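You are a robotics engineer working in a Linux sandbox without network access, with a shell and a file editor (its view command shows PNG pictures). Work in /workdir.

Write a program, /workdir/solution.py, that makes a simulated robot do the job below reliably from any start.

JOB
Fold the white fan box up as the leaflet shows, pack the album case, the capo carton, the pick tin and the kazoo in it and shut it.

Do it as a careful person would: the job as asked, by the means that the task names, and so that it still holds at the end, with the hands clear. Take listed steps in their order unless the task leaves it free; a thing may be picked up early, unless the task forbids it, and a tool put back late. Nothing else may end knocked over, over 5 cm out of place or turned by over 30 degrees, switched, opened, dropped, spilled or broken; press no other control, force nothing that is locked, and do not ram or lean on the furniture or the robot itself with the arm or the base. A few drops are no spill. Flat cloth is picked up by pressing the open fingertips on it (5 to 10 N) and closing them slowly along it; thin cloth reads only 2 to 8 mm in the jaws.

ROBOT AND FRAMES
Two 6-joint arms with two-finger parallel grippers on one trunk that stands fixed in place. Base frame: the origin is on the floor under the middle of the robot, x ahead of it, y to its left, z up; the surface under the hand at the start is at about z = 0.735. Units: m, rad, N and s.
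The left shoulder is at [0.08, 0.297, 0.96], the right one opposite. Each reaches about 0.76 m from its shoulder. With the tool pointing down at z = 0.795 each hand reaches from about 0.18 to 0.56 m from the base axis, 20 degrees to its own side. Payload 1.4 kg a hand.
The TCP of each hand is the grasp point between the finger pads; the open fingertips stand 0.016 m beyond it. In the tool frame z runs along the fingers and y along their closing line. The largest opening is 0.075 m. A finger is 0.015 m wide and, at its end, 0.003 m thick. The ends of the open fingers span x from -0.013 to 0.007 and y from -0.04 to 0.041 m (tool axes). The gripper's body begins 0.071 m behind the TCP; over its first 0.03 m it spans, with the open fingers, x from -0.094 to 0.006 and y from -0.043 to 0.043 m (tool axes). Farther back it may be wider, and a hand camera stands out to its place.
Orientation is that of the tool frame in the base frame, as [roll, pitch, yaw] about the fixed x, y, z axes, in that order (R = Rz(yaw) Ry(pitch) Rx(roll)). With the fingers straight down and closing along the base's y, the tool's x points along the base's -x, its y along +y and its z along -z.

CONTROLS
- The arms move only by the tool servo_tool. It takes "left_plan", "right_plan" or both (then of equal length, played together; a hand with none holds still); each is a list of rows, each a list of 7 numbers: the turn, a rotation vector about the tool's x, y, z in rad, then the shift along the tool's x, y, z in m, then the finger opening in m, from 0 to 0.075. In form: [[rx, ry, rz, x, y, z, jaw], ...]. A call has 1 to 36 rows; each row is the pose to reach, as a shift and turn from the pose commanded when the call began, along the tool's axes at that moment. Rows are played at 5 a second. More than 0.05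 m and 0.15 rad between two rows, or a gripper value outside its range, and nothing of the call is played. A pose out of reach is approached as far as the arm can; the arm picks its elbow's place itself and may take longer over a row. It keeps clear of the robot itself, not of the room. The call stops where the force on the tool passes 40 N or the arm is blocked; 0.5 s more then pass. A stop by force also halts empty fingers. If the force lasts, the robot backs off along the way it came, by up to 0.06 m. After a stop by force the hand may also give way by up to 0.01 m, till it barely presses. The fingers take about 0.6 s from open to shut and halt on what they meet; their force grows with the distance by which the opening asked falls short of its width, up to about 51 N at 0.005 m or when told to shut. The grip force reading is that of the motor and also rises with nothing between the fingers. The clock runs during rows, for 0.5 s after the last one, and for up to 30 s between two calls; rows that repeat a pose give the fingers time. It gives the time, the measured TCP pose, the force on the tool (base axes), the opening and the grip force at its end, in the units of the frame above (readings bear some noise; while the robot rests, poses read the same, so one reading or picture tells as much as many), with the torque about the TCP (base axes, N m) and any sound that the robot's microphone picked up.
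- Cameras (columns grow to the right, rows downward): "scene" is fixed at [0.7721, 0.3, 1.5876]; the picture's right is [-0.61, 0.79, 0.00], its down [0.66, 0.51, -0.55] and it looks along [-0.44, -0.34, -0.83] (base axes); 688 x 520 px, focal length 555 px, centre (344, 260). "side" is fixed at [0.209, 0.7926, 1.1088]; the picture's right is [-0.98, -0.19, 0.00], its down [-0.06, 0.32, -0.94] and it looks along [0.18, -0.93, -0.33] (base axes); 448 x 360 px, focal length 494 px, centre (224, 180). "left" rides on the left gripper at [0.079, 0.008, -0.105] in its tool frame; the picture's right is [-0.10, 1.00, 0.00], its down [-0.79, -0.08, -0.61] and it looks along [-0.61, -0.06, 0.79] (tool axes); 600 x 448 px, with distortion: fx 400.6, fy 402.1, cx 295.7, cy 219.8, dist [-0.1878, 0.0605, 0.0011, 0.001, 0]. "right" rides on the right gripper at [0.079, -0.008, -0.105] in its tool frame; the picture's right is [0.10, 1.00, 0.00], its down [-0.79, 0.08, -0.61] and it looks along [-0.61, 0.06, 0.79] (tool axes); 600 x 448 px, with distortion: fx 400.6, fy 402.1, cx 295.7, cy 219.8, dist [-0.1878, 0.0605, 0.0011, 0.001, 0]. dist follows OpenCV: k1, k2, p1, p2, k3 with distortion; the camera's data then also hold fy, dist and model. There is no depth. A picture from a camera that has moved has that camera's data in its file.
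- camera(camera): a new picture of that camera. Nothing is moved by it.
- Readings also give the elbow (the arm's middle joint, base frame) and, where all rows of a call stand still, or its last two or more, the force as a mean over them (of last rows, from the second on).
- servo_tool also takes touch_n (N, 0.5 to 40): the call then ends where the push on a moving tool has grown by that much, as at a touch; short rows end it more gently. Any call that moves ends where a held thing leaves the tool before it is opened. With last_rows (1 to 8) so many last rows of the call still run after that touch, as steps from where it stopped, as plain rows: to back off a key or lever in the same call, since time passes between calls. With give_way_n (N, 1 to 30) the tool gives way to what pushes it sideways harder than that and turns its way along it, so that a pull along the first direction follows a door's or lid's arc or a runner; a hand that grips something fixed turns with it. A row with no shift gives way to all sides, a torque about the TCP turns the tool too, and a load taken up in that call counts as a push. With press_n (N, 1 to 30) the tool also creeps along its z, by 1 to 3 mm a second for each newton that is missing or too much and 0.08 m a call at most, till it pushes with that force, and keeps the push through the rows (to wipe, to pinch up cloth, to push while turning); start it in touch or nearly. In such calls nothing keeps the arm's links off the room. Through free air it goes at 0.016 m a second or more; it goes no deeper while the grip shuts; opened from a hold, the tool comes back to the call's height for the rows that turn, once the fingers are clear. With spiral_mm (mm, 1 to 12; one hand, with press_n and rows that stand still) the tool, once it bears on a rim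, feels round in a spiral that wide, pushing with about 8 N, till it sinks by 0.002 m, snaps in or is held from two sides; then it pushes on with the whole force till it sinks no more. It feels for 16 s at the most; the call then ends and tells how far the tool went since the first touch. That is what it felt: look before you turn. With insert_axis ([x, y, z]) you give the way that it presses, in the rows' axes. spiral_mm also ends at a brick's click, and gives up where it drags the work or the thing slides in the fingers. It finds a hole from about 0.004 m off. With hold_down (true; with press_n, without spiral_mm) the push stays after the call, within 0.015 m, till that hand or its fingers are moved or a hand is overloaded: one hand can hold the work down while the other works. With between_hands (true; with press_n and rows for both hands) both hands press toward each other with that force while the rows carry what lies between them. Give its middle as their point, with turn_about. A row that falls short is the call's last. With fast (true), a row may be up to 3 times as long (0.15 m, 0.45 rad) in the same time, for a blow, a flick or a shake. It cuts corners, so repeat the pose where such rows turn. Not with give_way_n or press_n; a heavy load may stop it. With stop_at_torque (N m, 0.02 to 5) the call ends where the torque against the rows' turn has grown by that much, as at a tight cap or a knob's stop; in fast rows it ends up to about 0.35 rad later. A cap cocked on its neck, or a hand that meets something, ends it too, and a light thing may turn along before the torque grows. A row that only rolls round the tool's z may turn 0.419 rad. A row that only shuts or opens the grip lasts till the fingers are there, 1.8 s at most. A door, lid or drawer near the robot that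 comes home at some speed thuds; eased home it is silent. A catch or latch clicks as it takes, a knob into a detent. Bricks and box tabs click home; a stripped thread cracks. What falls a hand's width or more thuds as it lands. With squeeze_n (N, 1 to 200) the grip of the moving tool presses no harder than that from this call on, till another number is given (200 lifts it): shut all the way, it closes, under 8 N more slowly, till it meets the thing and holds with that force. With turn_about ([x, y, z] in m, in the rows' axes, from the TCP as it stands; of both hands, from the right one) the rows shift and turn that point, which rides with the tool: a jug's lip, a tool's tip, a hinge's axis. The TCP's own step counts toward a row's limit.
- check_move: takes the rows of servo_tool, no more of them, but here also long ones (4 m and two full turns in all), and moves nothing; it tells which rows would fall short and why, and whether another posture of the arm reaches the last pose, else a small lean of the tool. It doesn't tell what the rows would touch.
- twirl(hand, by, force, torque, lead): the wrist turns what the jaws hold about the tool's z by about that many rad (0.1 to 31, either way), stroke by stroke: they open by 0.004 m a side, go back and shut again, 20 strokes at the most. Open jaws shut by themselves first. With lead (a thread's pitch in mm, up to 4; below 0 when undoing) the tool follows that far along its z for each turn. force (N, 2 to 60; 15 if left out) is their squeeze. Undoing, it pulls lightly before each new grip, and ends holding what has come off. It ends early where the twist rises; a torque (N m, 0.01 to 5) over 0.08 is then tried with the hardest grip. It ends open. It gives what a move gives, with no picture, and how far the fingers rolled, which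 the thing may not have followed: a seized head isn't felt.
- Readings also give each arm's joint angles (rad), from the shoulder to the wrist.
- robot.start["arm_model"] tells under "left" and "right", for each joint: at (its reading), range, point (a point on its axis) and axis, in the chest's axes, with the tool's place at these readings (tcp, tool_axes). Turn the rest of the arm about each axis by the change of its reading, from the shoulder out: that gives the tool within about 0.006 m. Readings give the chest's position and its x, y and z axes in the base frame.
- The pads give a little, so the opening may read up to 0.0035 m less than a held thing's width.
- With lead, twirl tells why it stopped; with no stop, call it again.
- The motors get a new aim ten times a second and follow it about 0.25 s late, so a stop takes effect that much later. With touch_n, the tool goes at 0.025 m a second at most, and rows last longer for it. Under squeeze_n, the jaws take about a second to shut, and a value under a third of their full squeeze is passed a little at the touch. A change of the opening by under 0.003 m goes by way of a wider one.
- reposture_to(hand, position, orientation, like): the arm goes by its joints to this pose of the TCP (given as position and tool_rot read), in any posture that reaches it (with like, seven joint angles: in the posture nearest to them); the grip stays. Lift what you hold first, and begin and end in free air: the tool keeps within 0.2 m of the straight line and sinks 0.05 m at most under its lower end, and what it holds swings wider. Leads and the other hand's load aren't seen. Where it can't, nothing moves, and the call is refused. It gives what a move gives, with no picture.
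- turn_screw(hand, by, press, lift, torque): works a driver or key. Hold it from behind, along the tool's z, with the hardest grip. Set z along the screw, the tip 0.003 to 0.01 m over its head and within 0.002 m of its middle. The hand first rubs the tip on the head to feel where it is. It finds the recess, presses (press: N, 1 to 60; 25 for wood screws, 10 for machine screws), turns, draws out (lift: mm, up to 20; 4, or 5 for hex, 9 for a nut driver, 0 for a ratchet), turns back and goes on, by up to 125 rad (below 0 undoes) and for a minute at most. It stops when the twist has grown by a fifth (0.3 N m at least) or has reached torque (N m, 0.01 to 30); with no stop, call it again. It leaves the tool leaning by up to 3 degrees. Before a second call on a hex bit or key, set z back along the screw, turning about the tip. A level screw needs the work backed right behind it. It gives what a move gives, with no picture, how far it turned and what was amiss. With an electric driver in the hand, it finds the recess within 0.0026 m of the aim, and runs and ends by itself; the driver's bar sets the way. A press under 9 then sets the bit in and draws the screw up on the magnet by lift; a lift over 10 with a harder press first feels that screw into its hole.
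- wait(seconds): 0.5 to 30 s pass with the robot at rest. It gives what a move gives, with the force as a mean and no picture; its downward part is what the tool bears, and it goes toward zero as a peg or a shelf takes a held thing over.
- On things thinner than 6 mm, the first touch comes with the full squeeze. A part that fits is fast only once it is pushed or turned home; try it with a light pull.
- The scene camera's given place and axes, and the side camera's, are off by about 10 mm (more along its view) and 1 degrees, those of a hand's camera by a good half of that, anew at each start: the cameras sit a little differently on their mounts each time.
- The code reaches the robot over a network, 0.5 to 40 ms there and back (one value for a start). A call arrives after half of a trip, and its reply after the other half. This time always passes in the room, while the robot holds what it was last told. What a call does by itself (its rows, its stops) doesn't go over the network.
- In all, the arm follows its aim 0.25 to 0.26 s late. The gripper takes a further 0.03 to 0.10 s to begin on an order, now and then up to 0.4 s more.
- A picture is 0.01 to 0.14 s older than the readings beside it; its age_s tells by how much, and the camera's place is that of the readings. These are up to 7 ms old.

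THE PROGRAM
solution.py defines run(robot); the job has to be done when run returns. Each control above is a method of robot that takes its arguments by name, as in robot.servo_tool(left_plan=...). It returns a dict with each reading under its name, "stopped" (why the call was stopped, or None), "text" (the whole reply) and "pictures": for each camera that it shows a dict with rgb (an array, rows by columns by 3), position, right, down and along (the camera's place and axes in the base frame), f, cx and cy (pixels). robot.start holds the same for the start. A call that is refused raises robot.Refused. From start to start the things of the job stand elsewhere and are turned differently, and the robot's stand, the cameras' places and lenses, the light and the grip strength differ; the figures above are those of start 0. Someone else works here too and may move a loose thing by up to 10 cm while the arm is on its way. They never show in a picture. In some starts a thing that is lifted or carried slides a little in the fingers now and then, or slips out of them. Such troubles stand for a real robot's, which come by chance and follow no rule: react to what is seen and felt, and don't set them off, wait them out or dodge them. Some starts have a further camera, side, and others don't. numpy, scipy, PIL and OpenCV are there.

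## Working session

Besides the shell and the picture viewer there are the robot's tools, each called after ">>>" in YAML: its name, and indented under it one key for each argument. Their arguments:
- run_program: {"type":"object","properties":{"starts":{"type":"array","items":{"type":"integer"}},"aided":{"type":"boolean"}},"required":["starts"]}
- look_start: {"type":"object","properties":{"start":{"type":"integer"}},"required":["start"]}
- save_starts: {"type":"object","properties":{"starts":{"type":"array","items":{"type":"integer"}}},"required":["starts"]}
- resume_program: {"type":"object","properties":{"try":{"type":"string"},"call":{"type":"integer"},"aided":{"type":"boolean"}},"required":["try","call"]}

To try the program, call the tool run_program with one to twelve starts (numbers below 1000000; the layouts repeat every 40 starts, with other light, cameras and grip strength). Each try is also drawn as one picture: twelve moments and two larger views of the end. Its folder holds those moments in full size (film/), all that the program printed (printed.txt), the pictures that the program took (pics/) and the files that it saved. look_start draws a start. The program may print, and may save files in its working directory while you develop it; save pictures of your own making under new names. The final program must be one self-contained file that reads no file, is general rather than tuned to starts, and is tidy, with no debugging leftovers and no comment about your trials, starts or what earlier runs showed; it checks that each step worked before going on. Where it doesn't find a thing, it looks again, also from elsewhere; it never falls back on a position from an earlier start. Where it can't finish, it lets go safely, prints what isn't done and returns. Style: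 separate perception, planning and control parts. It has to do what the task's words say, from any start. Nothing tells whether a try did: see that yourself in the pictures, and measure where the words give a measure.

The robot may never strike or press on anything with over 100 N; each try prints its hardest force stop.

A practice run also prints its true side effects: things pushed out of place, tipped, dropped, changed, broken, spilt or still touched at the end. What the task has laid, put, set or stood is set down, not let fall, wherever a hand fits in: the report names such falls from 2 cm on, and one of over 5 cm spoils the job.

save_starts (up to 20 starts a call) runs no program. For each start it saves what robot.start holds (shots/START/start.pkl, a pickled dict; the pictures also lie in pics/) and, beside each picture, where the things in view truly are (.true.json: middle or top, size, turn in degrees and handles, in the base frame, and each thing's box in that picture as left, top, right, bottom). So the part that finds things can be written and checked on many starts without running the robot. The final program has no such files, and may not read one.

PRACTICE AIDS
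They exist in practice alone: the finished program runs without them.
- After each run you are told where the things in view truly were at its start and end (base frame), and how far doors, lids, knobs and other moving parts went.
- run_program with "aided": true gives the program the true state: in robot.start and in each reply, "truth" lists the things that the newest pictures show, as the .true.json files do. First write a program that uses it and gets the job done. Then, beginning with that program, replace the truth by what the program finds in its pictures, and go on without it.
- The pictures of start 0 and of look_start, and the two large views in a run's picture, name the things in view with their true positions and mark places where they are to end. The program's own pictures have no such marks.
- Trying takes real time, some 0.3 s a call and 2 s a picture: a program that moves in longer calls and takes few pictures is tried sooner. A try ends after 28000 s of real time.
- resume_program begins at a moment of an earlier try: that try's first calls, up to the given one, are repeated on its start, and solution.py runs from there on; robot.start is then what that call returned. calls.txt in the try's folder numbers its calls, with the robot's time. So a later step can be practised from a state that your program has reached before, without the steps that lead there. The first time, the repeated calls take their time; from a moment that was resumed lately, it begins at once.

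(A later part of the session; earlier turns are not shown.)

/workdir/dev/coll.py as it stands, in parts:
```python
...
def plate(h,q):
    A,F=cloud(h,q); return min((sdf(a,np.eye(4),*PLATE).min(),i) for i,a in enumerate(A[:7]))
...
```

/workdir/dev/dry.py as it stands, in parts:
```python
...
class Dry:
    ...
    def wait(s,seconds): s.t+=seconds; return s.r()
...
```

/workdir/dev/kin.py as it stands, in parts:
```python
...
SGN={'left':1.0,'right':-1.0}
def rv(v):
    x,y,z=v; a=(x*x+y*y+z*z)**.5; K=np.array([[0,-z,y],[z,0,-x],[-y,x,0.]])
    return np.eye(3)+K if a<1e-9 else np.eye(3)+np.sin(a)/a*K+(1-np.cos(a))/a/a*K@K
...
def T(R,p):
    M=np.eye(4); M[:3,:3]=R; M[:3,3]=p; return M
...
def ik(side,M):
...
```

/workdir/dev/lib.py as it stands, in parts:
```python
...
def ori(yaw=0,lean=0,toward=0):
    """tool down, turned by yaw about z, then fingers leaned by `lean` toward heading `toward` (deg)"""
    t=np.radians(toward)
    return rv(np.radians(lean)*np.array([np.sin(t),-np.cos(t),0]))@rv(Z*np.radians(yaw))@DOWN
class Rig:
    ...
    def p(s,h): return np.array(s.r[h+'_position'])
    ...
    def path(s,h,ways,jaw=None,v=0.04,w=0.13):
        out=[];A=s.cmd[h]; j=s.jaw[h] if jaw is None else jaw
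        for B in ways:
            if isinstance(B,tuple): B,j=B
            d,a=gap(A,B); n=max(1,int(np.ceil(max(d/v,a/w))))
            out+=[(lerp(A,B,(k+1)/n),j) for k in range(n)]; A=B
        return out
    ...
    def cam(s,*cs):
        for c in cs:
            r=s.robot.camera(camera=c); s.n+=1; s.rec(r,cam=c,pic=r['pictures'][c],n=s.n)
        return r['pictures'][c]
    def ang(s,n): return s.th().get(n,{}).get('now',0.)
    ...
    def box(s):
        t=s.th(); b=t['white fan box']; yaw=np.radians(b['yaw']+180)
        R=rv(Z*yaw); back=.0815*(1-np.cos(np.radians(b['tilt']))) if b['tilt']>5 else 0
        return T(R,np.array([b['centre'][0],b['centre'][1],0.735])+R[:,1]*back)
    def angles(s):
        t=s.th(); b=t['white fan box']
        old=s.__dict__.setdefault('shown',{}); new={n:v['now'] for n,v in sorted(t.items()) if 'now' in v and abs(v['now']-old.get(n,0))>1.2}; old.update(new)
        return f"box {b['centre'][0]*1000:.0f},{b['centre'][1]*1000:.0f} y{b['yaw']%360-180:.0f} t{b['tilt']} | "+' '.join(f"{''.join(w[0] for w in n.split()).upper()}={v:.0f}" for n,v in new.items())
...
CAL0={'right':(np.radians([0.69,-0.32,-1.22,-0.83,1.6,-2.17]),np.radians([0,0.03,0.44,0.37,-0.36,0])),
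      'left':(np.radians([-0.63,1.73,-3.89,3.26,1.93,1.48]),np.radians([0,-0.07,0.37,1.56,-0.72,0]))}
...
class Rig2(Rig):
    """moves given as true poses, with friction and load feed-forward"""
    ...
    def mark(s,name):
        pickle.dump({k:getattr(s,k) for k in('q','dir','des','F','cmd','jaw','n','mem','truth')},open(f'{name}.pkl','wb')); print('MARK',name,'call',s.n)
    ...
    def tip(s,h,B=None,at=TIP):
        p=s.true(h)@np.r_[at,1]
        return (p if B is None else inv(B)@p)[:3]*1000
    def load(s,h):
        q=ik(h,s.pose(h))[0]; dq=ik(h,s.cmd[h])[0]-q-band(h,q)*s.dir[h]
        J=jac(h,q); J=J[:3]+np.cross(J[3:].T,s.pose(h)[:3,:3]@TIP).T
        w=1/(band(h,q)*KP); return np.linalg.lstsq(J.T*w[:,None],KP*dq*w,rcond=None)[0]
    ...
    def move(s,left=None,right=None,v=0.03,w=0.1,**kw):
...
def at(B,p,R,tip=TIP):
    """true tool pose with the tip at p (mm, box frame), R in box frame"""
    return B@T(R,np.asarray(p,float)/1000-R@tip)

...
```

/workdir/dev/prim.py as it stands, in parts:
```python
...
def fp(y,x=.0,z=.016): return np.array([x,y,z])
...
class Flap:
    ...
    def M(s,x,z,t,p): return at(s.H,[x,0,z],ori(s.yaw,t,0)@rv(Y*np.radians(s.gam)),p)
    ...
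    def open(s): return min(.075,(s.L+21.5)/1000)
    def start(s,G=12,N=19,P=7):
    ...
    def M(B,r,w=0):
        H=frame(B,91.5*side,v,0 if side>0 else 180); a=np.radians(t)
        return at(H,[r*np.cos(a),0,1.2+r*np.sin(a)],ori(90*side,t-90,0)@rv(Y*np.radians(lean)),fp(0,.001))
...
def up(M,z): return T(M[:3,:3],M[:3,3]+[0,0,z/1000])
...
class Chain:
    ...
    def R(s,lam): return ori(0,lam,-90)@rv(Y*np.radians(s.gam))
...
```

```bash
cd /workdir; cat >> dev/prim.py <<'E'
def shut(g,B,b0,ur=5,ul=0,rr=70):
    Rb=B[:3,:3]; k=fp(.004,.001); kl=fp(-.004,.001); RR=lambda l:ori(0,l,90)@rv(Y*np.radians(-20)); RL=lambda l:ori(0,l,-90)@rv(Y*np.radians(-18))
    A=lambda:' '.join(f'{n}={g.ang(m):.0f}' for n,m in(('BW','back wall'),('L','lid'),('F','lid flap'),('LW','left lid wing'),('RW','right lid wing')))+' '+g.angles().split('|')[0]
    def corner(b,d=30):
        a=np.radians(b); return at(B,[ur,-81.5-206*np.cos(a)+d*.48,1.5+206*np.sin(a)-d*.87],RR(45),k)
    def face(al,r,b=90,l=45,F=None,drag=.6):
        a=np.radians(b); H=np.array([ur,-81.5-53.7*np.cos(a),1.5+53.7*np.sin(a)]); c=np.radians(b+al); d=np.array([0,-np.cos(c),np.sin(c)]); n=np.array([0,np.sin(c),np.cos(c)])
        F=220/r if F is None else F
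        return dict(M=at(B,H+r*d-1.5*n,RR(l),k),F=Rb@(F*(n-min(drag,1/np.tan(np.radians(max(al,1))))*d)),at=k)
    M0=corner(b0); M1=T(M0[:3,:3],M0[:3,3]-Rb@[0,.035,0]); kt=fp(.004,.003); H=lambda z,v=79:at(B,[ul,v,z],RL(45),kt)
    g.move(right=[dict(M=up(M1,40),jaw=.002,F=[0,0,0])],left=[dict(M=H(100),jaw=.002,F=[0,0,0])])
    g.move(right=[dict(M=M1,v=.02)],left=[dict(M=H(64),v=.015),dict(M=H(56),F=[0,0,-12],at=kt)]); print('ready',A(),g.tip('left',B,kt))
    g.move(right=[dict(M=corner(b),v=.015) for b in np.arange(b0,62,7)]+[dict(face(0,120,b,F=1),v=.015) for b in(70,80,90)],left=[dict(F=Rb@[0,-3,-12],at=kt,n=10)]); print('90',A())
    g.move(right=[dict(face(al,r),v=.012) for al,r in((5,112),(12,102),(20,92),(27,84),(35,76))]); print('35',A())
    g.move(right=[dict(face(45,rr,l=40),n=4)]); print(45,A(),g.tip('right',B,k))
    L=lambda v,z,l=16:at(B,[ul,v,z],RL(l),kl)
    g.move(left=[dict(F=[0,0,0],n=3),H(70,95),L(108,88)]); print('free',A())
    g.move(right=[dict(face(55,rr,l=40),n=4)]); print(55,A(),g.tip('right',B,k)); g.mark('half')
    for v,z,f in((84,88,2),(76,88,6),(67,88,7)):
        g.move(left=[dict(M=L(v,z),F=Rb@[0,-f,-f*.2],at=kl,n=4)],right=[dict(F=Rb@[0,f*.8,-3.5-f*.3],at=k,n=4)]); print('tuck',v,A(),g.tip('left',B,kl),g.tip('right',B,k))
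    for al,z,n in((61,80,7),(67,70,8),(73,66,10),(79,66,12)):
        g.move(right=[dict(face(al,rr,l=40),F=Rb@[0,5.5,-n],n=4)],left=[dict(M=L(66,z),F=Rb@[0,-7,0],at=kl,n=4)]); print(al,A(),g.tip('left',B,kl),g.tip('right',B,k))
    g.move(left=[dict(M=L(80,68),F=[0,0,0],n=4),L(125,90),L(190,130)],right=[dict(F=[0,0,-6],at=k,n=4)]); print('clear',A()); g.mark('tucked')
    g.move(right=[dict(face(90,rr,l=35,F=14),n=8)]); print('shut',A(),g.tip('right',B,k))
    g.wait(3); g.move(right=[dict(F=[0,0,0]),up(g.des['right'],120)]); print('off',A())
    for i in range(2): g.wait(15); print('later',A())
E
cat > solution.py <<'E'
import sys; sys.path.insert(0,'/workdir/dev')
from prim import *
@guarded
def run(robot,G):
    g=Rig2(robot,'/workdir/runs/055_start0/down.pkl'); G.append(g); B=g.box()
    shut(g,B,34); g.cam('scene')
E
python3 dev/dry.py 0 runs/055_start0/down.pkl 2>&1 | tail -5
```

```text
dry ok 22 calls 65 s
```

>>> resume_program:
  try: "055_start0"
  call: 316
  aided: true

```text
start 0: the program ran to its end; ended at 846 s after 21 calls; force stops 0; side effects: none; picture: runs/058_start0/film.png
truly, at the start (base frame, m): white fan box middle [0.335, -0.064, 0.736], turned -172.0 degrees; album case middle [0.357, 0.255, 0.754], turned -84.0 degrees; white fan box inside top [0.335, -0.066, 0.738], turned -172.0 degrees; capo carton middle [0.432, 0.265, 0.755], turned -81.0 degrees; pick tin middle [0.279, 0.245, 0.753], turned -87.0 degrees; kazoo middle [0.501, 0.274, 0.756], turned -86.0 degrees; white fan box right side middle [0.218, -0.081, 0.736], turned to 0.0 degrees (shut 90.0, open 0.0); white fan box front wall middle [0.32, 0.043, 0.736], turned to -0.0 degrees (shut 90.0, open 0.0); white fan box right front ear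 middle [0.203, 0.026, 0.736], turned to -0.0 degrees (shut 90.0, open 0.0); white fan box wall top middle [0.316, 0.073, 0.736], turned to -0.0 degrees (shut 90.0, open 0.0); white fan box inner wall middle [0.312, 0.102, 0.736], turned to 0.0 degrees (shut 90.0, open 0.0); white fan box right back ear middle [0.233, -0.187, 0.736], turned to 0.0 degrees (shut 90.0, open 0.0); white fan box back wall middle [0.35, -0.171, 0.736], turned to -0.0 degrees (shut 90.0, open 0.0); white fan box left side middle [0.452, -0.048, 0.736], turned to 0.0 degrees (shut 90.0, open 0.0); white fan box left front ear middle [0.437, 0.059, 0.736], turned to -0.0 degrees (shut 90.0, open 0.0); goods board middle [0.39, 0.259, 0.739], turned -82.0 degrees
truly, at the end (base frame, m): white fan box middle [0.381, -0.056, 0.736], turned -178.0 degrees; album case middle [0.357, 0.255, 0.754], turned -84.0 degrees; white fan box inside top [0.381, -0.057, 0.738], turned -178.0 degrees; capo carton middle [0.432, 0.265, 0.755], turned -81.0 degrees; pick tin middle [0.279, 0.245, 0.753], turned -87.0 degrees; kazoo middle [0.501, 0.274, 0.756], turned -86.0 degrees; white fan box wall top middle [0.379, 0.023, 0.79], turned to 82.3 degrees (shut 90.0, open 0.0); white fan box lid middle [0.381, -0.063, 0.789], turned to 92.8 degrees (shut 90.0, open 0.0); white fan box front wall middle [0.379, 0.026, 0.763], turned to 89.5 degrees (shut 90.0, open 0.0); white fan box inner wall middle [0.379, 0.019, 0.764], turned to 96.9 degrees (shut 90.0, open 0.0); white fan box lid flap middle [0.379, 0.014, 0.766], turned to 86.9 degrees (shut 90.0, open 0.0); white fan box right front ear middle [0.317, 0.021, 0.763], turned to 89.6 degrees (shut 90.0, open 0.0); white fan box back wall middle [0.383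, -0.138, 0.763], turned to 87.6 degrees (shut 90.0, open 0.0); white fan box left back ear middle [0.446, -0.132, 0.763], turned to 89.5 degrees (shut 90.0, open 0.0); white fan box right back ear middle [0.321, -0.136, 0.763], turned to 89.5 degrees (shut 90.0, open 0.0); white fan box left lid wing middle [0.469, -0.057, 0.768], turned to 89.4 degrees (shut 90.0, open 0.0)
truly, parts that move: white fan box right side turns from 90 (shut) to 0 (open) degrees: 0 at the start, 0 to 89.7 on the way, 89.7 at the end; white fan box front wall turns from 90 (shut) to 0 (open) degrees: -0 at the start, -0 to 90.5 on the way, 89.5 at the end; white fan box right front ear turns from 90 (shut) to 0 (open) degrees: -0 at the start, -0 to 90.9 on the way, 89.6 at the end; white fan box wall top turns from 90 (shut) to 0 (open) degrees: -0 at the start, -0 to 82.3 on the way, 82.3 at the end; white fan box inner wall turns from 90 (shut) to 0 (open) degrees: 0 at the start, 0 to 96.9 on the way, 96.9 at the end; white fan box right back ear turns from 90 (shut) to 0 (open) degrees: 0 at the start, 0 to 90.1 on the way, 89.5 at the end; white fan box back wall turns from 90 (shut) to 0 (open) degrees: -0 at the start, -0 to 90.5 on the way, 87.6 at the end; white fan box left side turns from 90 (shut) to 0 (open) degrees: 0 at the start, 0 to 89.7 on the way, 89.7 at the end
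ready BW=34 L=-0 F=66 LW=90 RW=90 box 382,-68 y-2 t0  [-3.3 80.2 56.4]
90 BW=34 L=5 F=66 LW=90 RW=90 box 382,-68 y-2 t0 
35 BW=90 L=35 F=66 LW=90 RW=90 box 382,-68 y-2 t0 
45 BW=90 L=47 F=66 LW=90 RW=90 box 382,-68 y-2 t0  [  2.2 -34.3 101.6]
free BW=90 L=47 F=66 LW=90 RW=90 box 382,-69 y-2 t0 
55 BW=90 L=60 F=66 LW=90 RW=90 box 382,-69 y-2 t0  [  2.1 -27.8  90.3]
MARK half call 323
tuck 84 BW=90 L=61 F=73 LW=90 RW=90 box 382,-68 y-2 t0  [-2.5 85.2 84.1] [  1.8 -26.7  89.2]
tuck 76 BW=90 L=58 F=99 LW=90 RW=90 box 380,-64 y0 t0  [-5.9 71.  79.8] [  1.  -23.9  91.2]
tuck 67 BW=90 L=56 F=121 LW=90 RW=90 box 380,-60 y0 t0  [-6.7 56.2 81.2] [  0.9 -21.4  93.2]
61 BW=90 L=57 F=121 LW=90 RW=90 box 380,-60 y0 t0  [-6.6 57.4 78.3] [  1.3 -20.2  92. ]
67 BW=90 L=64 F=112 LW=90 RW=90 box 380,-60 y0 t0  [-7.2 66.3 63.8] [  1.4 -17.6  86.7]
73 BW=90 L=69 F=107 LW=90 RW=90 box 380,-60 y1 t0  [-8.8 72.  56.4] [  2.3 -15.2  81.9]
79 BW=90 L=70 F=107 LW=90 RW=90 box 381,-60 y1 t0  [-8.6 72.5 56.3] [  2.7 -14.3  80.8]
clear BW=88 L=92 F=88 LW=89 RW=90 box 379,-59 y1 t0 
MARK tucked call 331
shut BW=90 L=92 F=88 LW=89 RW=90 box 379,-59 y1 t0  [  2.8 -12.1  59.7]
off BW=88 L=93 F=87 LW=89 RW=90 box 381,-56 y2 t0 
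later BW=88 L=93 F=87 LW=89 RW=90 box 381,-56 y2 t0 
later BW=88 L=93 F=87 LW=89 RW=90 box 381,-56 y2 t0
```

```bash
cd /workdir
ls runs/058_start0/film; tail -5 runs/058_start0/printed.txt; python3 - <<'E'
import pickle
L=pickle.load(open('/workdir/runs/058_start0/log.pkl','rb'))
for i,l in enumerate(L):
    t=l['r']['text']
    if 'heard' in t: print(i,[x for x in t.split('\n') if 'heard' in x])
E
```

```text
00_778s.png
01_778s.png
02_778s.png
03_778s.png
04_778s.png
05_831s.png
06_831s.png
07_846s.png
08_846s.png
09_846s.png
10_846s.png
11_846s.png
MARK tucked call 331
shut BW=90 L=92 F=88 LW=89 RW=90 box 379,-59 y1 t0  [  2.8 -12.1  59.7]
off BW=88 L=93 F=87 LW=89 RW=90 box 381,-56 y2 t0 
later BW=88 L=93 F=87 LW=89 RW=90 box 381,-56 y2 t0 
later BW=88 L=93 F=87 LW=89 RW=90 box 381,-56 y2 t0 
```

View /workdir/runs/058_start0/film.png

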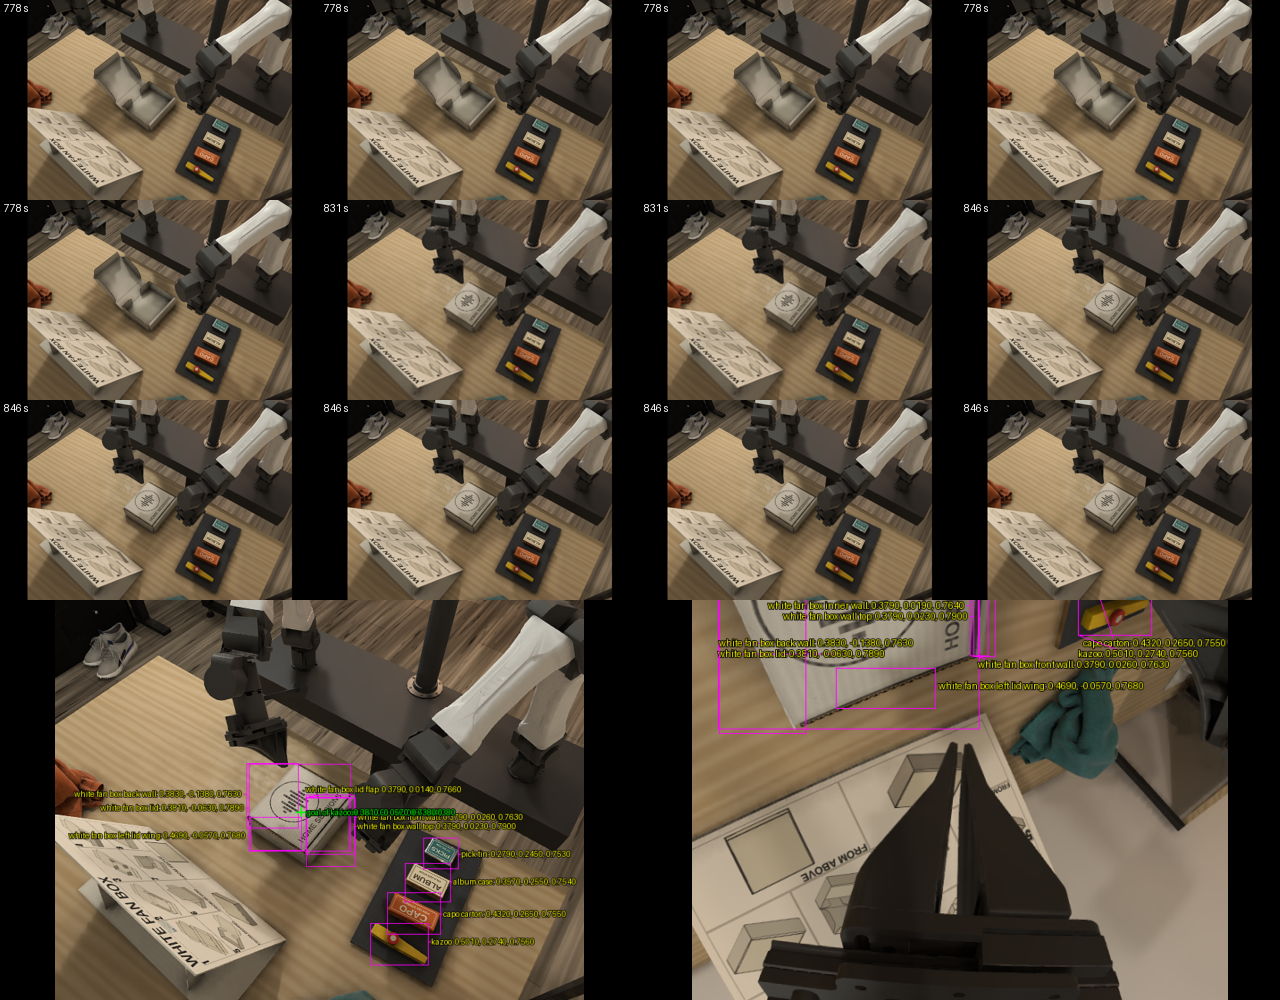

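```bash
cd /workdir; cat dev/fit0.py | head -60; cat dev/fit1.py dev/model.py dev/coll.py dev/dry.py dev/layouts.py dev/mont.py; python3 dev/mont.py 4 1600 shots/{1,2,3,4,5,6,7,8,9,10,11,12}/pics/000_scene.png; ls shots/1 shots/1/pics
```

```text
import sys,glob; sys.path.insert(0,'/workdir/dev')
from vis import *
from scipy.optimize import least_squares
from scipy.ndimage import map_coordinates, gaussian_filter
TH=0.0025
# half outline, u>=0, mm, card on the left-hand side going along list (counter-clockwise)
HALF=[[(0,-332),(71,-332),(83,-289)],[(89,-280),(131,-263),(131,-190)],[(133,-137),(144,-120),(144,-80)],[(145,-76),(145,76)],[(144,80),(144,120),(133,137),(96,137)],[(87.5,143),(87.5,192),(68,192)],[(64,194.5),(35,194.5)],[(31,192),(0,192)],[(96,-137),(133,-137)],
 [(32,71.5),(32,76.5),(68,76.5),(68,71.5),(32,71.5)]]
def segs(H):
    S=[]
    for ch in H:
        for a,b in zip(ch[:-1],ch[1:]): S.append((a,b))
    return np.array(S,float)/1000
def samples(S,step=0.003):
    P=[];N=[];I=[]
    for k,(a,b) in enumerate(S):
        L=np.linalg.norm(b-a); n=max(1,int(L/step)); d=(b-a)/L
        for f in (np.arange(n)+.5)/n:
            for m in (1,-1):
                p=a+f*(b-a); P.append([m*p[0],p[1],TH]); N.append([m*d[1],-d[0],0]); I.append(k)
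    return np.array(P),np.array(N),np.array(I)
def feat(c):
    im=c['rgb'].astype(np.float32)
    return gaussian_filter(np.log(im[...,2]+8),0.7)
def handmask(c):
    g=c['rgb'].max(2); m=(g<70).astype(np.uint8); m=cv2.morphologyEx(m,cv2.MORPH_OPEN,np.ones((7,7)))
    return cv2.dilate(m,np.ones((15,15)))>0
def match(c,F,mask,C,P,N,rng):
    a=proj(c,P,C); t=np.cross(N,Z); tt=proj(c,P+t*1e-3,C)-a; n=np.stack([tt[:,1],-tt[:,0]],1); n/=np.linalg.norm(n,axis=1,keepdims=True)+1e-9
    n*=np.sign(((proj(c,P+N*1e-3,C)-a)*n).sum(1))[:,None]
    H,W=F.shape; ok=(a[:,0]>4)&(a[:,0]<W-5)&(a[:,1]>4)&(a[:,1]<H-5)
    s=np.arange(-rng,rng+.1,.5); tv=np.stack([-n[:,1],n[:,0]],1)
    pr=0
    for o in (-1.5,0,1.5):
        q=a[:,None]+s[None,:,None]*n[:,None]+o*tv[:,None]
        pr=pr+map_coordinates(F,[q[...,1],q[...,0]],order=1,mode='nearest')/3
    g=-(pr[:,4:]-pr[:,:-4]); s=s[2:-2]
    g=np.where(map_coordinates(mask.astype(np.uint8),[q[...,1],q[...,0]],order=0,mode='nearest')[:,2:-2]>0,0,g)
    k=np.clip(g.argmax(1),1,len(s)-2); i=np.arange(len(k)); g0,g1,g2=g[i,k-1],g[i,k],g[i,k+1]
    d=s[k]+0.5*np.clip(0.5*(g0-g2)/np.minimum(g0-2*g1+g2,-1e-6),-1,1)
    ok&=(g1>0.07)&(g0>0)&(g2>0)
    return ok,a+d[:,None]*n,n
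def fitpose(c,C,P,N,ranges=(40,25,15,8,5,4,4)):
    F=feat(c); mask=handmask(c); C0=C
    for rng in ranges:
        ok,e,n=match(c,F,mask,C,P,N,rng)
        def res(x):
            Cx=C@T(rv(x[:3]),x[3:]); D=inv(C0)@Cx
            return np.r_[((proj(c,P[ok],Cx)-e[ok])*n[ok]).sum(1),vr(D[:3,:3])/0.05*rng/8,D[:3,3]/0.015*rng/8]
        x=least_squares(res,np.zeros(6),loss='cauchy',f_scale=rng/8).x
        C=C@T(rv(x[:3]),x[3:])
    r=res(np.zeros(6))[:-6]
    return C,ok,e,n,r
if __name__=='__main__':
    np.set_printoptions(precision=1,suppress=True,linewidth=170)
    L=[l for l in pickle.load(open('/workdir/runs/004_start0/log.pkl','rb')) if l.get('cam') in('left','right')][:-1]
    B=T(rv(Z*np.radians(8.0)),[0.3352,-0.064,0.735])
    S=segs(HALF); Cs=[inv(B)@camT(l['pic']) for l in L]
    for it in range(5):
        P,N,I=samples(S); acc=[[] for _ in S]
import sys; sys.path.insert(0,'/workdir/dev')
from vis import *
from scipy.optimize import least_squares
np.set_printoptions(precision=2,suppress=True,linewidth=170)
LL=pickle.load(open('/workdir/runs/004_start0/log.pkl','rb'))
L=[l for l in LL if l.get('cam') in('left','right')][:-1]
B=T(rv(Z*np.radians(8.0)),[0.3352,-0.064,0.735])
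S,Cs=pickle.load(open('/workdir/dev/fit0.pkl','rb'))
def grav(h,q):
    M,pts,ax=fk(h,q,True)
    ms=[(1,(pts[1]+pts[2])/2,1.3),(2,(pts[2]+pts[3])/2,0.9),(3,pts[3]*.5+pts[4]*.5,0.45),(4,pts[4]+M[:3,2]*0.02,0.4),(5,pts[4]+M[:3,2]*0.08,0.55)]
    return np.array([sum(ax[j]@np.cross(p-pts[j],-Z*9.81*m) for k,p,m in ms if k>=j) for j in range(6)])
for h in ['right','left']:
    D=[]
    for l,C in zip(L,Cs):
        if l['cam']!=h: continue
        E=pose(l['r'],h); q=ik(h,E)[0]; qc=ik(h,l['cmd'][h])[0]
        D.append((q,inv(E)@camT(l['pic']),B@C,grav(h,q),qc-q))
    print(h,'mount spread',np.std([d[1][:3,3] for d in D],0)*1000, np.mean([d[1][:3,3] for d in D],0)*1000)
    for mode in range(4):
        def res(x,out=False):
            r=[]
            for q,Mt,C,g,e in D:
                dq=x[:6]+(x[12:18]*g if mode>=1 else 0)+(x[18:24]*np.tanh(e/0.003) if mode==2 else 0)+(x[18:24]*np.tanh(g/0.1) if mode==3 else 0)
                Cp=fk(h,q+dq)@Mt@T(rv(x[6:9]),x[9:12])
                Ep=Cp@inv(Mt); Et=C@inv(Mt)
                r.append(np.r_[(Et[:3,3]-Ep[:3,3])*1000,np.degrees(vr(Et[:3,:3]@Ep[:3,:3].T))*3])
            if out: return np.array(r)
            return np.r_[np.ravel(r),x[:6]/0.05,x[6:9]/0.01,x[9:12]/0.005,x[12:18]/0.02,x[18:24]/0.01]
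        x=least_squares(res,np.zeros(24)).x; r=res(x,True)
        print(mode,'rms',np.sqrt((r**2).mean(0))/[1,1,1,3,3,3],'off',np.degrees(x[:6]),'mount',np.degrees(x[6:9]),x[9:12]*1000,'\n   comp',np.degrees(x[12:18]),'bl',np.degrees(x[18:24]))
    print(np.array([np.r_[d[3],np.degrees(d[4])] for d in D]))
from kin import *
# boxes: (frame, lo, hi); frames: tool, j5 (wrist centre, before roll), j4 (wrist link), fore, upper
def frames(h,q):
    M,pts,ax=fk(h,q,True); a=ax[1]
    def fr(p,d): return T(np.column_stack([np.cross(a,d),a,d]),p)
    psi=-SGN[h]*q[0]; r=np.array([np.cos(psi),np.sin(psi),0]); d=lambda t:np.sin(t)*r+np.cos(t)*Z
    return dict(tool=M,j5=T(M[:3,:3]@rv(SGN[h]*Z*q[5]),pts[4]),j4=fr(pts[3],d(q[1]+q[2]+q[3])),fore=fr(pts[2],d(q[1]+q[2])),upper=fr(pts[1],d(q[1])),base=fr(pts[0],Z))
BOX=[('tool',(-.094,-.05,-.1),(.006,.05,-.071)),('tool',(-.078,-.034,-.145),(-.01,.034,-.1)),('tool',(.07,-.022,-.13),(.1,.022,-.1)),
 ('j5',(-.03,-.03,-.03),(.03,.03,.03)),('j4',(-.075,-.03,.04),(-.03,.03,.105)),('j4',(-.03,-.035,-.03),(.03,.035,.04)),
 ('fore',(-.09,-.033,.0),(-.03,.033,.245)),('upper',(-.035,-.04,-.03),(.035,.04,.3)),('base',(-.04,-.04,-.05),(.06,.04,.04))]
WORLD=[((-.12,-.4,.85),(.12,.4,.893))]
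def corners(lo,hi): return np.array([[x,y,z] for x in(lo[0],hi[0]) for y in(lo[1],hi[1]) for z in(lo[2],hi[2])])
EDG=[(0,1),(2,3),(4,5),(6,7),(0,2),(1,3),(4,6),(5,7),(0,4),(1,5),(2,6),(3,7)]
from model import *
def surf(lo,hi,step=.03):
    g=[np.linspace(a,b,max(2,int(np.ceil((b-a)/step))+1)) for a,b in zip(lo,hi)]
    P=np.stack(np.meshgrid(*g,indexing='ij'),-1).reshape(-1,3)
    return P[(np.isclose(P,lo)|np.isclose(P,hi)).any(1)]
PTS=[surf(lo,hi) for f,lo,hi in BOX]
def sdf(P,M,lo,hi):
    Q=(P-M[:3,3])@M[:3,:3]; d=np.maximum(np.array(lo)-Q,Q-np.array(hi))
    return np.linalg.norm(np.maximum(d,0),axis=1)+np.minimum(d.max(1),0)
def cloud(h,q):
    F=frames(h,q); return [P@F[f][:3,:3].T+F[f][:3,3] for P,(f,lo,hi) in zip(PTS,BOX)],F
def armarm(ql,qr):
    A,Fl=cloud('left',ql); Bc,Fr=cloud('right',qr); best=(9,)
    for i,(f,lo,hi) in enumerate(BOX):
        for j in range(len(BOX)):
            best=min(best,(sdf(A[j],Fr[f],lo,hi).min(),'L%d'%j,'R%d'%i),(sdf(Bc[j],Fl[f],lo,hi).min(),'L%d'%i,'R%d'%j))
    return best
PLATE=((-.12,-.42,.793),(.178,.42,.857))
def plate(h,q):
    A,F=cloud(h,q); return min((sdf(a,np.eye(4),*PLATE).min(),i) for i,a in enumerate(A[:7]))
ALL=np.vstack(PTS[:7]); IDX=np.concatenate([[i]*len(p) for i,p in enumerate(PTS[:7])])
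def margin(h,Ms,other=None,why=False):
    o='left' if h=='right' else 'right'; Fo=frames(o,ik(o,other)[0]) if other is not None else None; r=[9,9,9]
    for M in Ms:
        q,m=ik(h,M); r[0]=min(r[0],(m-.05)*.15)
        if r[0]<-.01 and not why: return r[0]
        P=np.vstack(cloud(h,q)[0][:7]); r[1]=min(r[1],sdf(P,np.eye(4),*PLATE).min()-.012)
        if Fo: r[2]=min(r[2],min(sdf(P,Fo[f],lo,hi).min() for f,lo,hi in BOX[:7])-.02)
    return np.array(r)*1000 if why else min(r)
"""kinematic stand-in: catches exceptions, row limits and reach before a real try"""
import sys,os,pickle,json,glob,runpy; sys.path.insert(0,'/workdir/dev')
from kin import *
class Refused(Exception): pass
class Dry:
    Refused=Refused
    def __init__(s,n,state=None):
        s.start=pickle.load(open(f'/workdir/shots/{n}/start.pkl','rb')); from layouts import L
        s.truth=list(L[n].values()); s.start['truth']=s.truth
        s.M={h:pose(s.start,h) for h in SGN}; s.j={h:.075 for h in SGN}; s.n=0; s.t=0
        if state:
            d=pickle.load(open("/workdir/"+state,"rb")); s.M=dict(d['cmd']); s.start.update(s.r()); B=d['mem'].get('B')
            if B is not None: b=[t for t in s.truth if t['name']=='white fan box'][0]; b['centre']=list(B[:3,3]); b['yaw']=np.degrees(np.arctan2(B[1,0],B[0,0]))-180
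    def r(s):
        s.n+=1; o=dict(stopped=None,text='',truth=s.truth,time=s.t)
        for h,M in s.M.items():
            o.update({h+'_position':list(M[:3,3]),h+'_tool_rot':list(Rot.from_matrix(M[:3,:3]).as_euler('xyz')),h+'_width':max(s.j[h],.06),h+'_contact_force':[0,0,0],h+'_grip_force':12,h+'_joint angles':list(np.insert(ik(h,M)[0],2,0))})
        return o
    def servo_tool(s,**k):
        for h in SGN:
            pl=k.get(h+'_plan')
            if pl: assert len(pl)<=36; s.M[h]=s.M[h]@T(rv(pl[-1][:3]),pl[-1][3:6]); s.j[h]=pl[-1][6]; n=len(pl)
        s.t+=.2*n+.5; return s.r()
    def reposture_to(s,hand,position,orientation,**k): s.M[hand]=T(rpy(orientation),position); return s.r()
    def wait(s,seconds): s.t+=seconds; return s.r()
    def camera(s,camera): s.n+=1; return dict(pictures=s.start['pictures'],truth=s.truth)
if __name__=='__main__':
    os.makedirs('/tmp/dry',exist_ok=True); os.chdir('/tmp/dry'); r=Dry(int(sys.argv[1]),*sys.argv[2:]); import io,contextlib
    with contextlib.redirect_stdout(sys.stdout if os.environ.get("V") else io.StringIO()): runpy.run_path('/workdir/solution.py')['run'](r)
    print('dry ok',r.n,'calls',round(r.t),'s')
import json,glob,pickle,numpy as np
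L={}
for s in range(40):
    d={}
    for f in glob.glob(f'/workdir/shots/{s}/pics/*.true.json'):
        j=json.load(open(f)); j=j if isinstance(j,list) else j.get('things',j)
        for t in j: d[t['name']]=t
    if 'goods board' not in d:
        k=d.get('capo carton'); d['goods board']=dict(centre=[k['centre'][0]-.042,k['centre'][1],.739],yaw=-90,guess=1)
    L[s]=d
if __name__=='__main__':
    for s,d in L.items():
        b=d['white fan box']; g=d['goods board']; a=np.radians(g['yaw']+90); R=np.array([[np.cos(a),np.sin(a)],[-np.sin(a),np.cos(a)]])
        rel=R@(np.array(b['centre'][:2])-g['centre'][:2])
        best=np.array(g['centre'][:2])+R.T@[-0.085,-0.295]; fr=best+R.T@[0,0.08]
        print(s,'box',b['centre'][:2],(b['yaw'])%360-180,'board',g['centre'][:2],g['yaw']+90,'rel',rel.round(3),round((b['yaw']-g['yaw']-90)%360-180),'| best',best.round(2),'dL front %.2f dR %.2f'%(np.hypot(*(fr-[.06,.3])),np.hypot(*(best-[.06,-.3]))))
import sys,glob,cv2,numpy as np
def mont(ims,cols,w,out='/workdir/dev/v/a.png',labels=None):
    h=int(w*0.755); t=[]
    for k,i in enumerate(ims):
        i=cv2.resize(i,(w,h),interpolation=cv2.INTER_AREA if i.shape[1]>w else cv2.INTER_CUBIC)
        if labels: cv2.putText(i,labels[k],(4,16),0,0.5,(0,255,255),1,cv2.LINE_AA)
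        t.append(i)
    while len(t)%cols: t.append(np.zeros_like(t[0]))
    cv2.imwrite(out,np.vstack([np.hstack(t[r:r+cols]) for r in range(0,len(t),cols)]))
if __name__=='__main__':
    cols,w=int(sys.argv[1]),int(sys.argv[2]); fs=sys.argv[3:]
    mont([cv2.imread(f) for f in fs],cols,w,labels=[f.split('/')[-1][:-4] for f in fs])
shots/1:
pics
start.pkl

shots/1/pics:
000_left.json
000_left.png
000_left.true.json
000_right.json
000_right.png
000_right.true.json
000_scene.json
000_scene.png
000_scene.true.json
000_side.json
000_side.png
000_side.true.json
```

View /workdir/dev/v/a.png

```text
read_image /workdir/dev/v/a.png failed: ret.returncode=1, ret.stderr=b'convert: the picture is 6400x3624 pixels; each side may be at most 4096\n'
```

```bash
cd /workdir; python3 dev/mont.py 4 440 shots/{1,2,3,4,5,6,7,8,9,10,11,12}/pics/000_scene.png; cat dev/vis.py; cat shots/1/pics/000_scene.json; echo; cat shots/1/pics/000_left.json; python3 -c "
import pickle
d=pickle.load(open('shots/1/start.pkl','rb')); print([k for k in d]); print(d['arm_model']['left']); print({k:v for k,v in d['pictures']['left'].items() if k!='rgb'})"
```

```text
import json,pickle,cv2,numpy as np
from kin import *
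def load(f):
    c=json.load(open(f[:-4]+'.json')); c['rgb']=cv2.imread(f)[:,:,::-1].copy(); return c
def camT(c):
    R=np.column_stack([c['right'],c['down'],c['along']]); u,_,v=np.linalg.svd(R)
    return T(u@v,c['position'])
def proj(c,P,C=None):
    C=camT(c) if C is None else C
    Q=(np.asarray(P,float)-C[:3,3])@C[:3,:3]; z=np.maximum(Q[...,2],1e-4); x=Q[...,0]/z; y=Q[...,1]/z
    if 'dist' in c:
        k1,k2,p1,p2,k3=c['dist']; r=np.minimum(x*x+y*y,2.0); s=1+k1*r+k2*r*r+k3*r**3
        x,y=x*s+2*p1*x*y+p2*(r+2*x*x),y*s+p1*(r+2*y*y)+2*p2*x*y
    return np.stack([c['f']*x+c['cx'],c.get('fy',c['f'])*y+c['cy']],-1)
def app(M,P): return np.asarray(P,float)@M[:3,:3].T+M[:3,3]
def rect(c,B,ur,vr_,res,z=0.003,C=None):
    u=np.arange(ur[0],ur[1],res); v=np.arange(vr_[0],vr_[1],res)
    V,U=np.meshgrid(v,u); px=proj(c,app(B,np.stack([U,V,np.full_like(U,z)],-1)),C).astype(np.float32)
    return cv2.remap(c['rgb'],px[...,0],px[...,1],cv2.INTER_CUBIC)
{"position": [0.1221, -0.7533, 1.3238], "right": [0.8881, -0.4597, 0.0], "down": [-0.2515, -0.4859, -0.837], "along": [0.3848, 0.7433, -0.5472], "f": 584.1, "cx": 344.0, "cy": 260.0, "age_s": 0.114}
{"position": [0.2092, 0.2784, 1.1033], "right": [0.0993, 0.9951, 0.0009], "down": [0.7866, -0.079, 0.6125], "along": [0.6095, -0.0602, -0.7905], "f": 400.6, "cx": 295.7, "cy": 219.8, "fy": 402.1, "dist": [-0.1878, 0.0605, 0.0011, 0.001, 0], "model": "radial", "age_s": 0.124}['stopped', 'text', 'time', 'left_position', 'left_tool_rot', 'left_contact_force', 'left_moment', 'left_width', 'left_grip_force', 'left_joint angles', 'left_elbow', 'right_position', 'right_tool_rot', 'right_contact_force', 'right_moment', 'right_width', 'right_grip_force', 'right_joint angles', 'right_elbow', 'chest position', 'chest axes', 'pictures', 'arm_model']
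{'at': [0.11205, 0.00698, 0.0, 1.74603, 1.38806, 1.57307, 0.1103], 'range': [[-2.58309, 3.01942], [-1.53589, 2.05949], [0.0, 0.0], [0.03491, 3.05433], [-1.53589, 1.53589], [0.03491, 3.10669], [-2.05949, 2.05949]], 'point': [[0.06, 0.3, -0.0409], [0.0799, 0.2977, 0.0], [0.0799, 0.2977, 0.0], [0.0817, 0.2975, 0.264], [0.332, 0.2694, 0.2786], [0.3712, 0.265, 0.2046], [0.332, 0.2695, 0.1693]], 'axis': [[0.0, 0.0, -1.0], [0.1118, 0.9937, 0.0], [0.0, 0.0, 0.0], [0.1118, 0.9937, 0.0], [0.1118, 0.9937, 0.0], [0.9937, -0.1118, 0.0005], [-0.0008, -0.0021, 1.0]], 'slides': [False, False, False, False, False, False, False], 'tcp': [0.2881, 0.2698, 0.0383], 'tool_axes': [[-1.0, 0.0018, -0.0008], [0.0018, 1.0, 0.0021], [0.0008, 0.0021, -1.0]]}
{'position': array([0.2092, 0.2784, 1.1033]), 'right': array([9.930e-02, 9.951e-01, 9.000e-04]), 'down': array([ 0.7866, -0.079 ,  0.6125]), 'along': array([ 0.6095, -0.0602, -0.7905]), 'f': 400.6, 'cx': 295.7, 'cy': 219.8, 'fy': 402.1, 'dist': array([-0.1878,  0.0605,  0.0011,  0.001 ,  0.    ]), 'model': 'radial', 'age_s': 0.124}
```

View /workdir/dev/v/a.png

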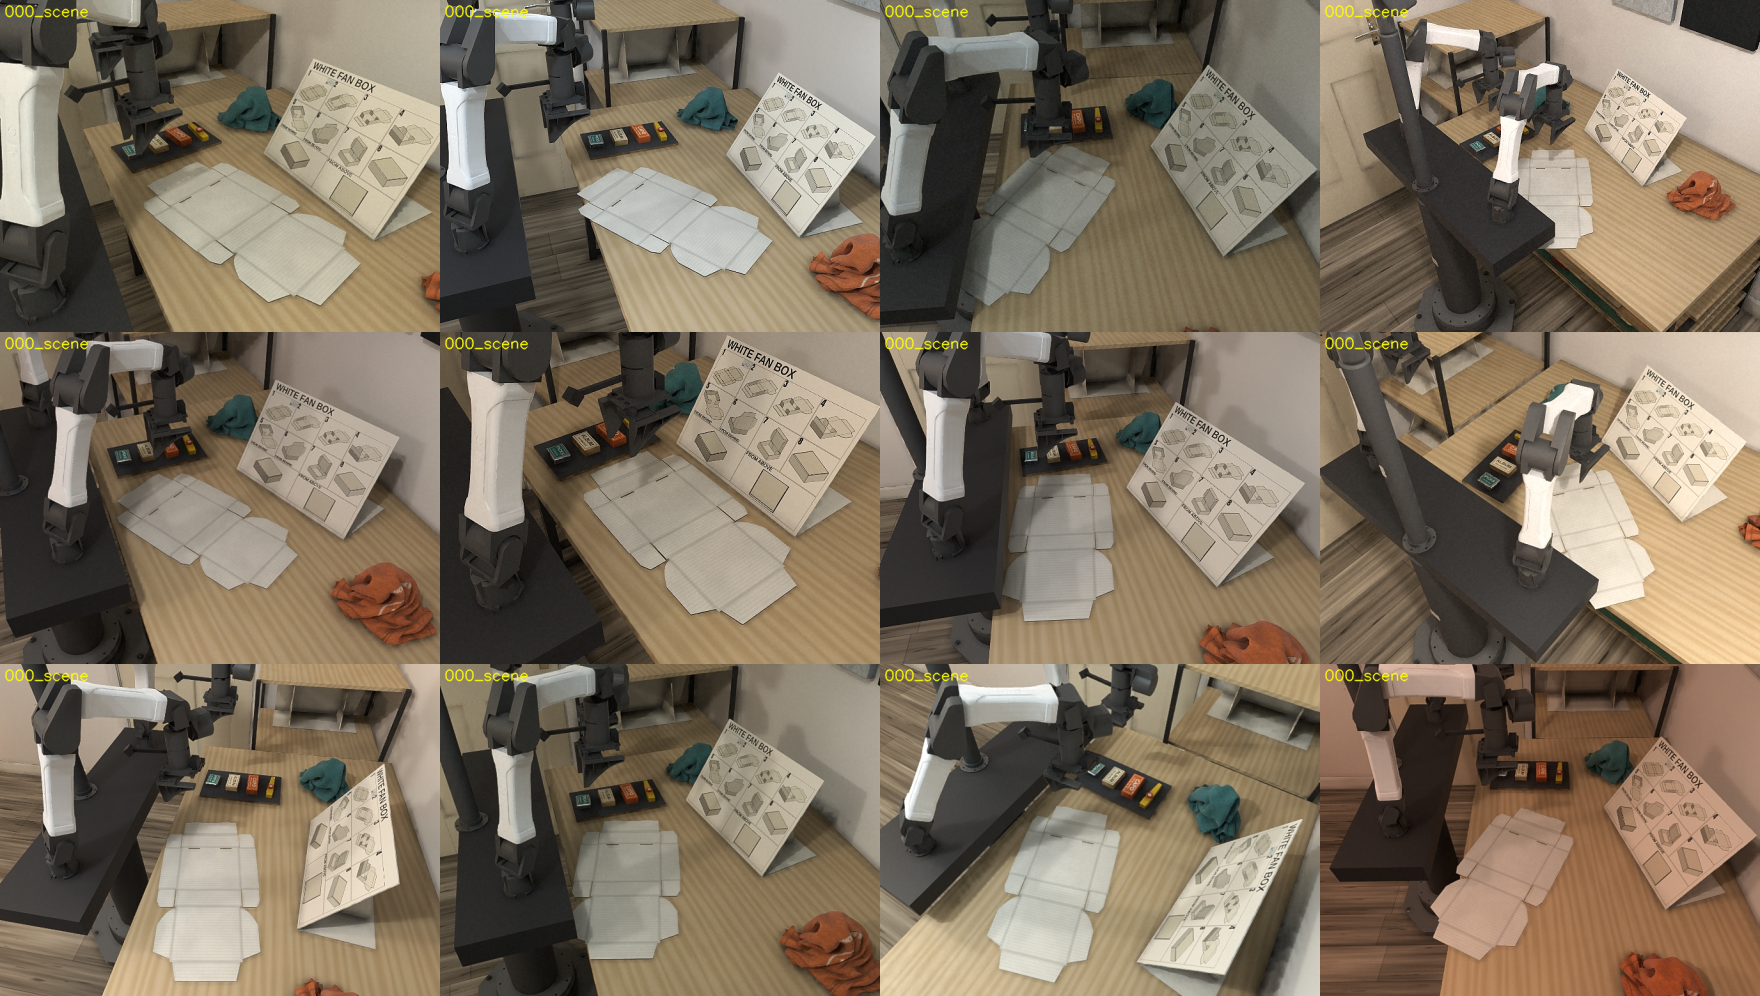

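```bash
cd /workdir; python3 - <<'E'
import sys,pickle; sys.path.insert(0,'dev')
from layouts import L
import numpy as np
print({round(d['white fan box']['centre'][2],4) for d in L.values()})
P=[pickle.load(open(f'shots/{s}/start.pkl','rb')) for s in range(40)]
print(np.ptp([p['chest position'] for p in P],0),np.ptp([p['chest axes'] for p in P],0).max())
for h in('left','right'): a=np.array([p[h+'_position'] for p in P]); print(h,a.min(0),a.max(0))
print({(p['pictures']['right']['f'],p['pictures']['right']['cx'],tuple(p['pictures']['right']['dist'])) for p in P})
print(L[2]['box leaflet'],L[2]['goods board'],L[2]['kazoo'],L[2]['white fan box'])
for s,d in L.items():
    if 'box leaflet' in d: print(s,np.round(np.array(d['box leaflet']['centre'][:2])-[d['goods board']['centre'][0],0],3),d['box leaflet']['yaw'],end='; ')
E
cat > solution.py <<'E'
import sys; sys.path.insert(0,'/workdir/dev')
from prim import *
import lib
for h in SGN: lib.CAL0[h]=(np.zeros(6),np.zeros(6))
@guarded
def run(robot,G):
    g=Rig2(robot); G.append(g); B=g.box(); rng=np.random.default_rng(1)
    P=lambda x,y,z,R:T(R,[x,y,z])
    park={'left':P(.27,.38,1.0,ori(0)),'right':P(.27,-.40,1.0,ori(0))}
    g.move(left=[park['left']],right=[park['right']],v=.045,w=.14); g.cam('scene')
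    if 'side' in robot.start['pictures']: g.cam('side')
    def view(h,tgt,R,z,jaw):
        a=R@np.array([-.61,0,.79]); c=R@np.array([.079,0,-.105]); t=(B@np.r_[np.array(tgt)/1000,0,1])[:3]
        cam=t+a*(z+c[2])/a[2]; M=T(R,cam-c); M[0,3]=np.clip(M[0,3],.27,.42); q,m=ik(h,M)
        if m<.05 or coll.plate(h,q)[0]<.035: print('skip',h,tgt,round(m,2)); return
        g.move(**{h:[dict(M=M,jaw=jaw),dict(n=2)]},v=.045,w=.14); g.cam(h)
    for tgt,R,z,j in(((40,0),ori(0),.2,.075),((60,60),ori(45),.13,.075),((0,60),ori(90),.17,.04),((0,-60),ori(90,20,0),.1,0.002),((30,-220),ori(60,20,-90),.12,.075),((30,-200),ori(0,15,0),.18,.02),((0,-260),ori(-45),.14,.075),((-40,-120),ori(-70,15,-90),.1,.05),((60,-20),ori(-20,25,60),.11,0.002),((20,0),ori(20,30,90),.16,.075)): view('right',tgt,R,z,j)
    g.move(right=[up(g.des['right'],60),park['right']],v=.045,w=.14)
    for tgt,R,z,j in(((20,120),ori(-45),.2,.075),((0,60),ori(-90,15,-70),.16,.075),((40,120),ori(0,30,-90),.12,.04),((30,60),ori(-20,40,-75),.1,.002),((0,130),ori(-110),.11,.075),((40,100),ori(-60,20,-20),.14,.02),((40,150),ori(0,20,-90),.2,.075)): view('left',tgt,R,z,j)
E
for s in 2 8 12 19; do V=1 python3 dev/dry.py $s 2>&1 | tail -8; done
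```

```text
{0.736}
[0.0004 0.0004 0.0004] 0.0004
left [0.2351 0.1131 0.9455] [0.3779 0.5273 1.0222]
right [ 0.2561 -0.2317  0.9472] [0.3613 0.0299 1.0214]
{(400.6, 295.7, (np.float64(-0.1878), np.float64(0.0605), np.float64(0.0011), np.float64(0.001), np.float64(0.0)))}
  * 
  * 
  * 
skip left (30, 60) 0.64
  * 
  * 
  * 
dry ok 38 calls 47 s
    g=Rig2(robot); G.append(g); B=g.box(); rng=np.random.default_rng(1)
                                  ~~~~~^^
  File "/workdir/dev/lib.py", line 58, in box
    t=s.th(); b=t['white fan box']; yaw=np.radians(b['yaw']+180)
  File "/workdir/dev/lib.py", line 56, in th
    def th(s): return {t['name'].replace('white fan box ',''):t for t in s.truth}
                       ~^^^^^^^^
KeyError: 'name'
    g=Rig2(robot); G.append(g); B=g.box(); rng=np.random.default_rng(1)
                                  ~~~~~^^
  File "/workdir/dev/lib.py", line 58, in box
    t=s.th(); b=t['white fan box']; yaw=np.radians(b['yaw']+180)
  File "/workdir/dev/lib.py", line 56, in th
    def th(s): return {t['name'].replace('white fan box ',''):t for t in s.truth}
                       ~^^^^^^^^
KeyError: 'name'
         ~~^^^^^^^^^
  File "/workdir/solution.py", line 18, in run
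    g.move(right=[up(g.des['right'],60),park['right']],v=.045,w=.14)
    ~~~~~~^^^^^^^^^^^^^^^^^^^^^^^^^^^^^^^^^^^^^^^^^^^^^^^^^^^^^^^^^^
  File "/workdir/dev/lib.py", line 131, in move
    if worst<-0.05: raise RuntimeError(f'out of reach {h} {worst:.2f}')
                    ^^^^^^^^^^^^^^^^^^^^^^^^^^^^^^^^^^^^^^^^^^^^^^^^^^^
RuntimeError: out of reach right -0.16
Traceback (most recent call last):
  File "<stdin>", line 9, in <module>
KeyError: 'box leaflet'
```

```bash
cd /workdir; sed -i "s/d\['goods board'\]=dict(centre/d['goods board']=dict(name='goods board',centre/" dev/layouts.py
sed -i "s/g.move(right=\[up(g.des\['right'\],60),park\['right'\]\]/g.move(right=[park['right']]/" solution.py
for s in 2 8 12 19; do V=1 python3 dev/dry.py $s 2>&1 | grep -v '^  \*' | tail -5; done
python3 - <<'E'
import sys,pickle; sys.path.insert(0,'dev')
from layouts import L
import numpy as np
print(L[1].get('box leaflet'),L[2]['goods board'],L[2]['kazoo'],L[2]['white fan box'])
for s,d in L.items():
    if 'box leaflet' in d: print(s,np.round(np.array(d['box leaflet']['centre'][:2])-[d['goods board']['centre'][0],0],3),d['box leaflet']['yaw'],end='; ')
E
```

```text
skip left (30, 60) 0.64
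dry ok 38 calls 47 s
    ~~~~~~^^^^^^^^^^^^^^^^^^^^^^^^^^^^^^^^^^^^^^^^^^^^^^^^^^
  File "/workdir/dev/lib.py", line 131, in move
    if worst<-0.05: raise RuntimeError(f'out of reach {h} {worst:.2f}')
                    ^^^^^^^^^^^^^^^^^^^^^^^^^^^^^^^^^^^^^^^^^^^^^^^^^^^
RuntimeError: out of reach left -0.25
skip left (20, 120) -0.6
skip left (30, 60) 1.01
skip left (0, 130) -0.59
dry ok 34 calls 40 s
    ~~~~~~^^^^^^^^^^^^^^^^^^^^^^^^^^^^^^^^^^^^^^^^^^^^^^^^^^
  File "/workdir/dev/lib.py", line 131, in move
    if worst<-0.05: raise RuntimeError(f'out of reach {h} {worst:.2f}')
                    ^^^^^^^^^^^^^^^^^^^^^^^^^^^^^^^^^^^^^^^^^^^^^^^^^^^
RuntimeError: out of reach left -0.30
None {'name': 'goods board', 'centre': [0.54, 0.22, 0.739], 'size': [0.17, 0.3, 0.009], 'yaw': -90.0, 'tilt': 0, 'foot_top_z': [0.735, 0.744], 'box': [211, 83, 390, 300]} {'name': 'kazoo', 'centre': [0.652, 0.22, 0.756], 'size': [0.114, 0.024, 0.024], 'yaw': -94.0, 'tilt': 0, 'foot_top_z': [0.744, 0.768], 'box': [271, 275, 359, 300]} {'name': 'white fan box', 'centre': [0.492, -0.147, 0.736], 'size': [0.183, 0.163, 0.003], 'yaw': -147.0, 'tilt': 0, 'foot_top_z': [0.735, 0.738], 'box': [-19, 103, 113, 268]}
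```

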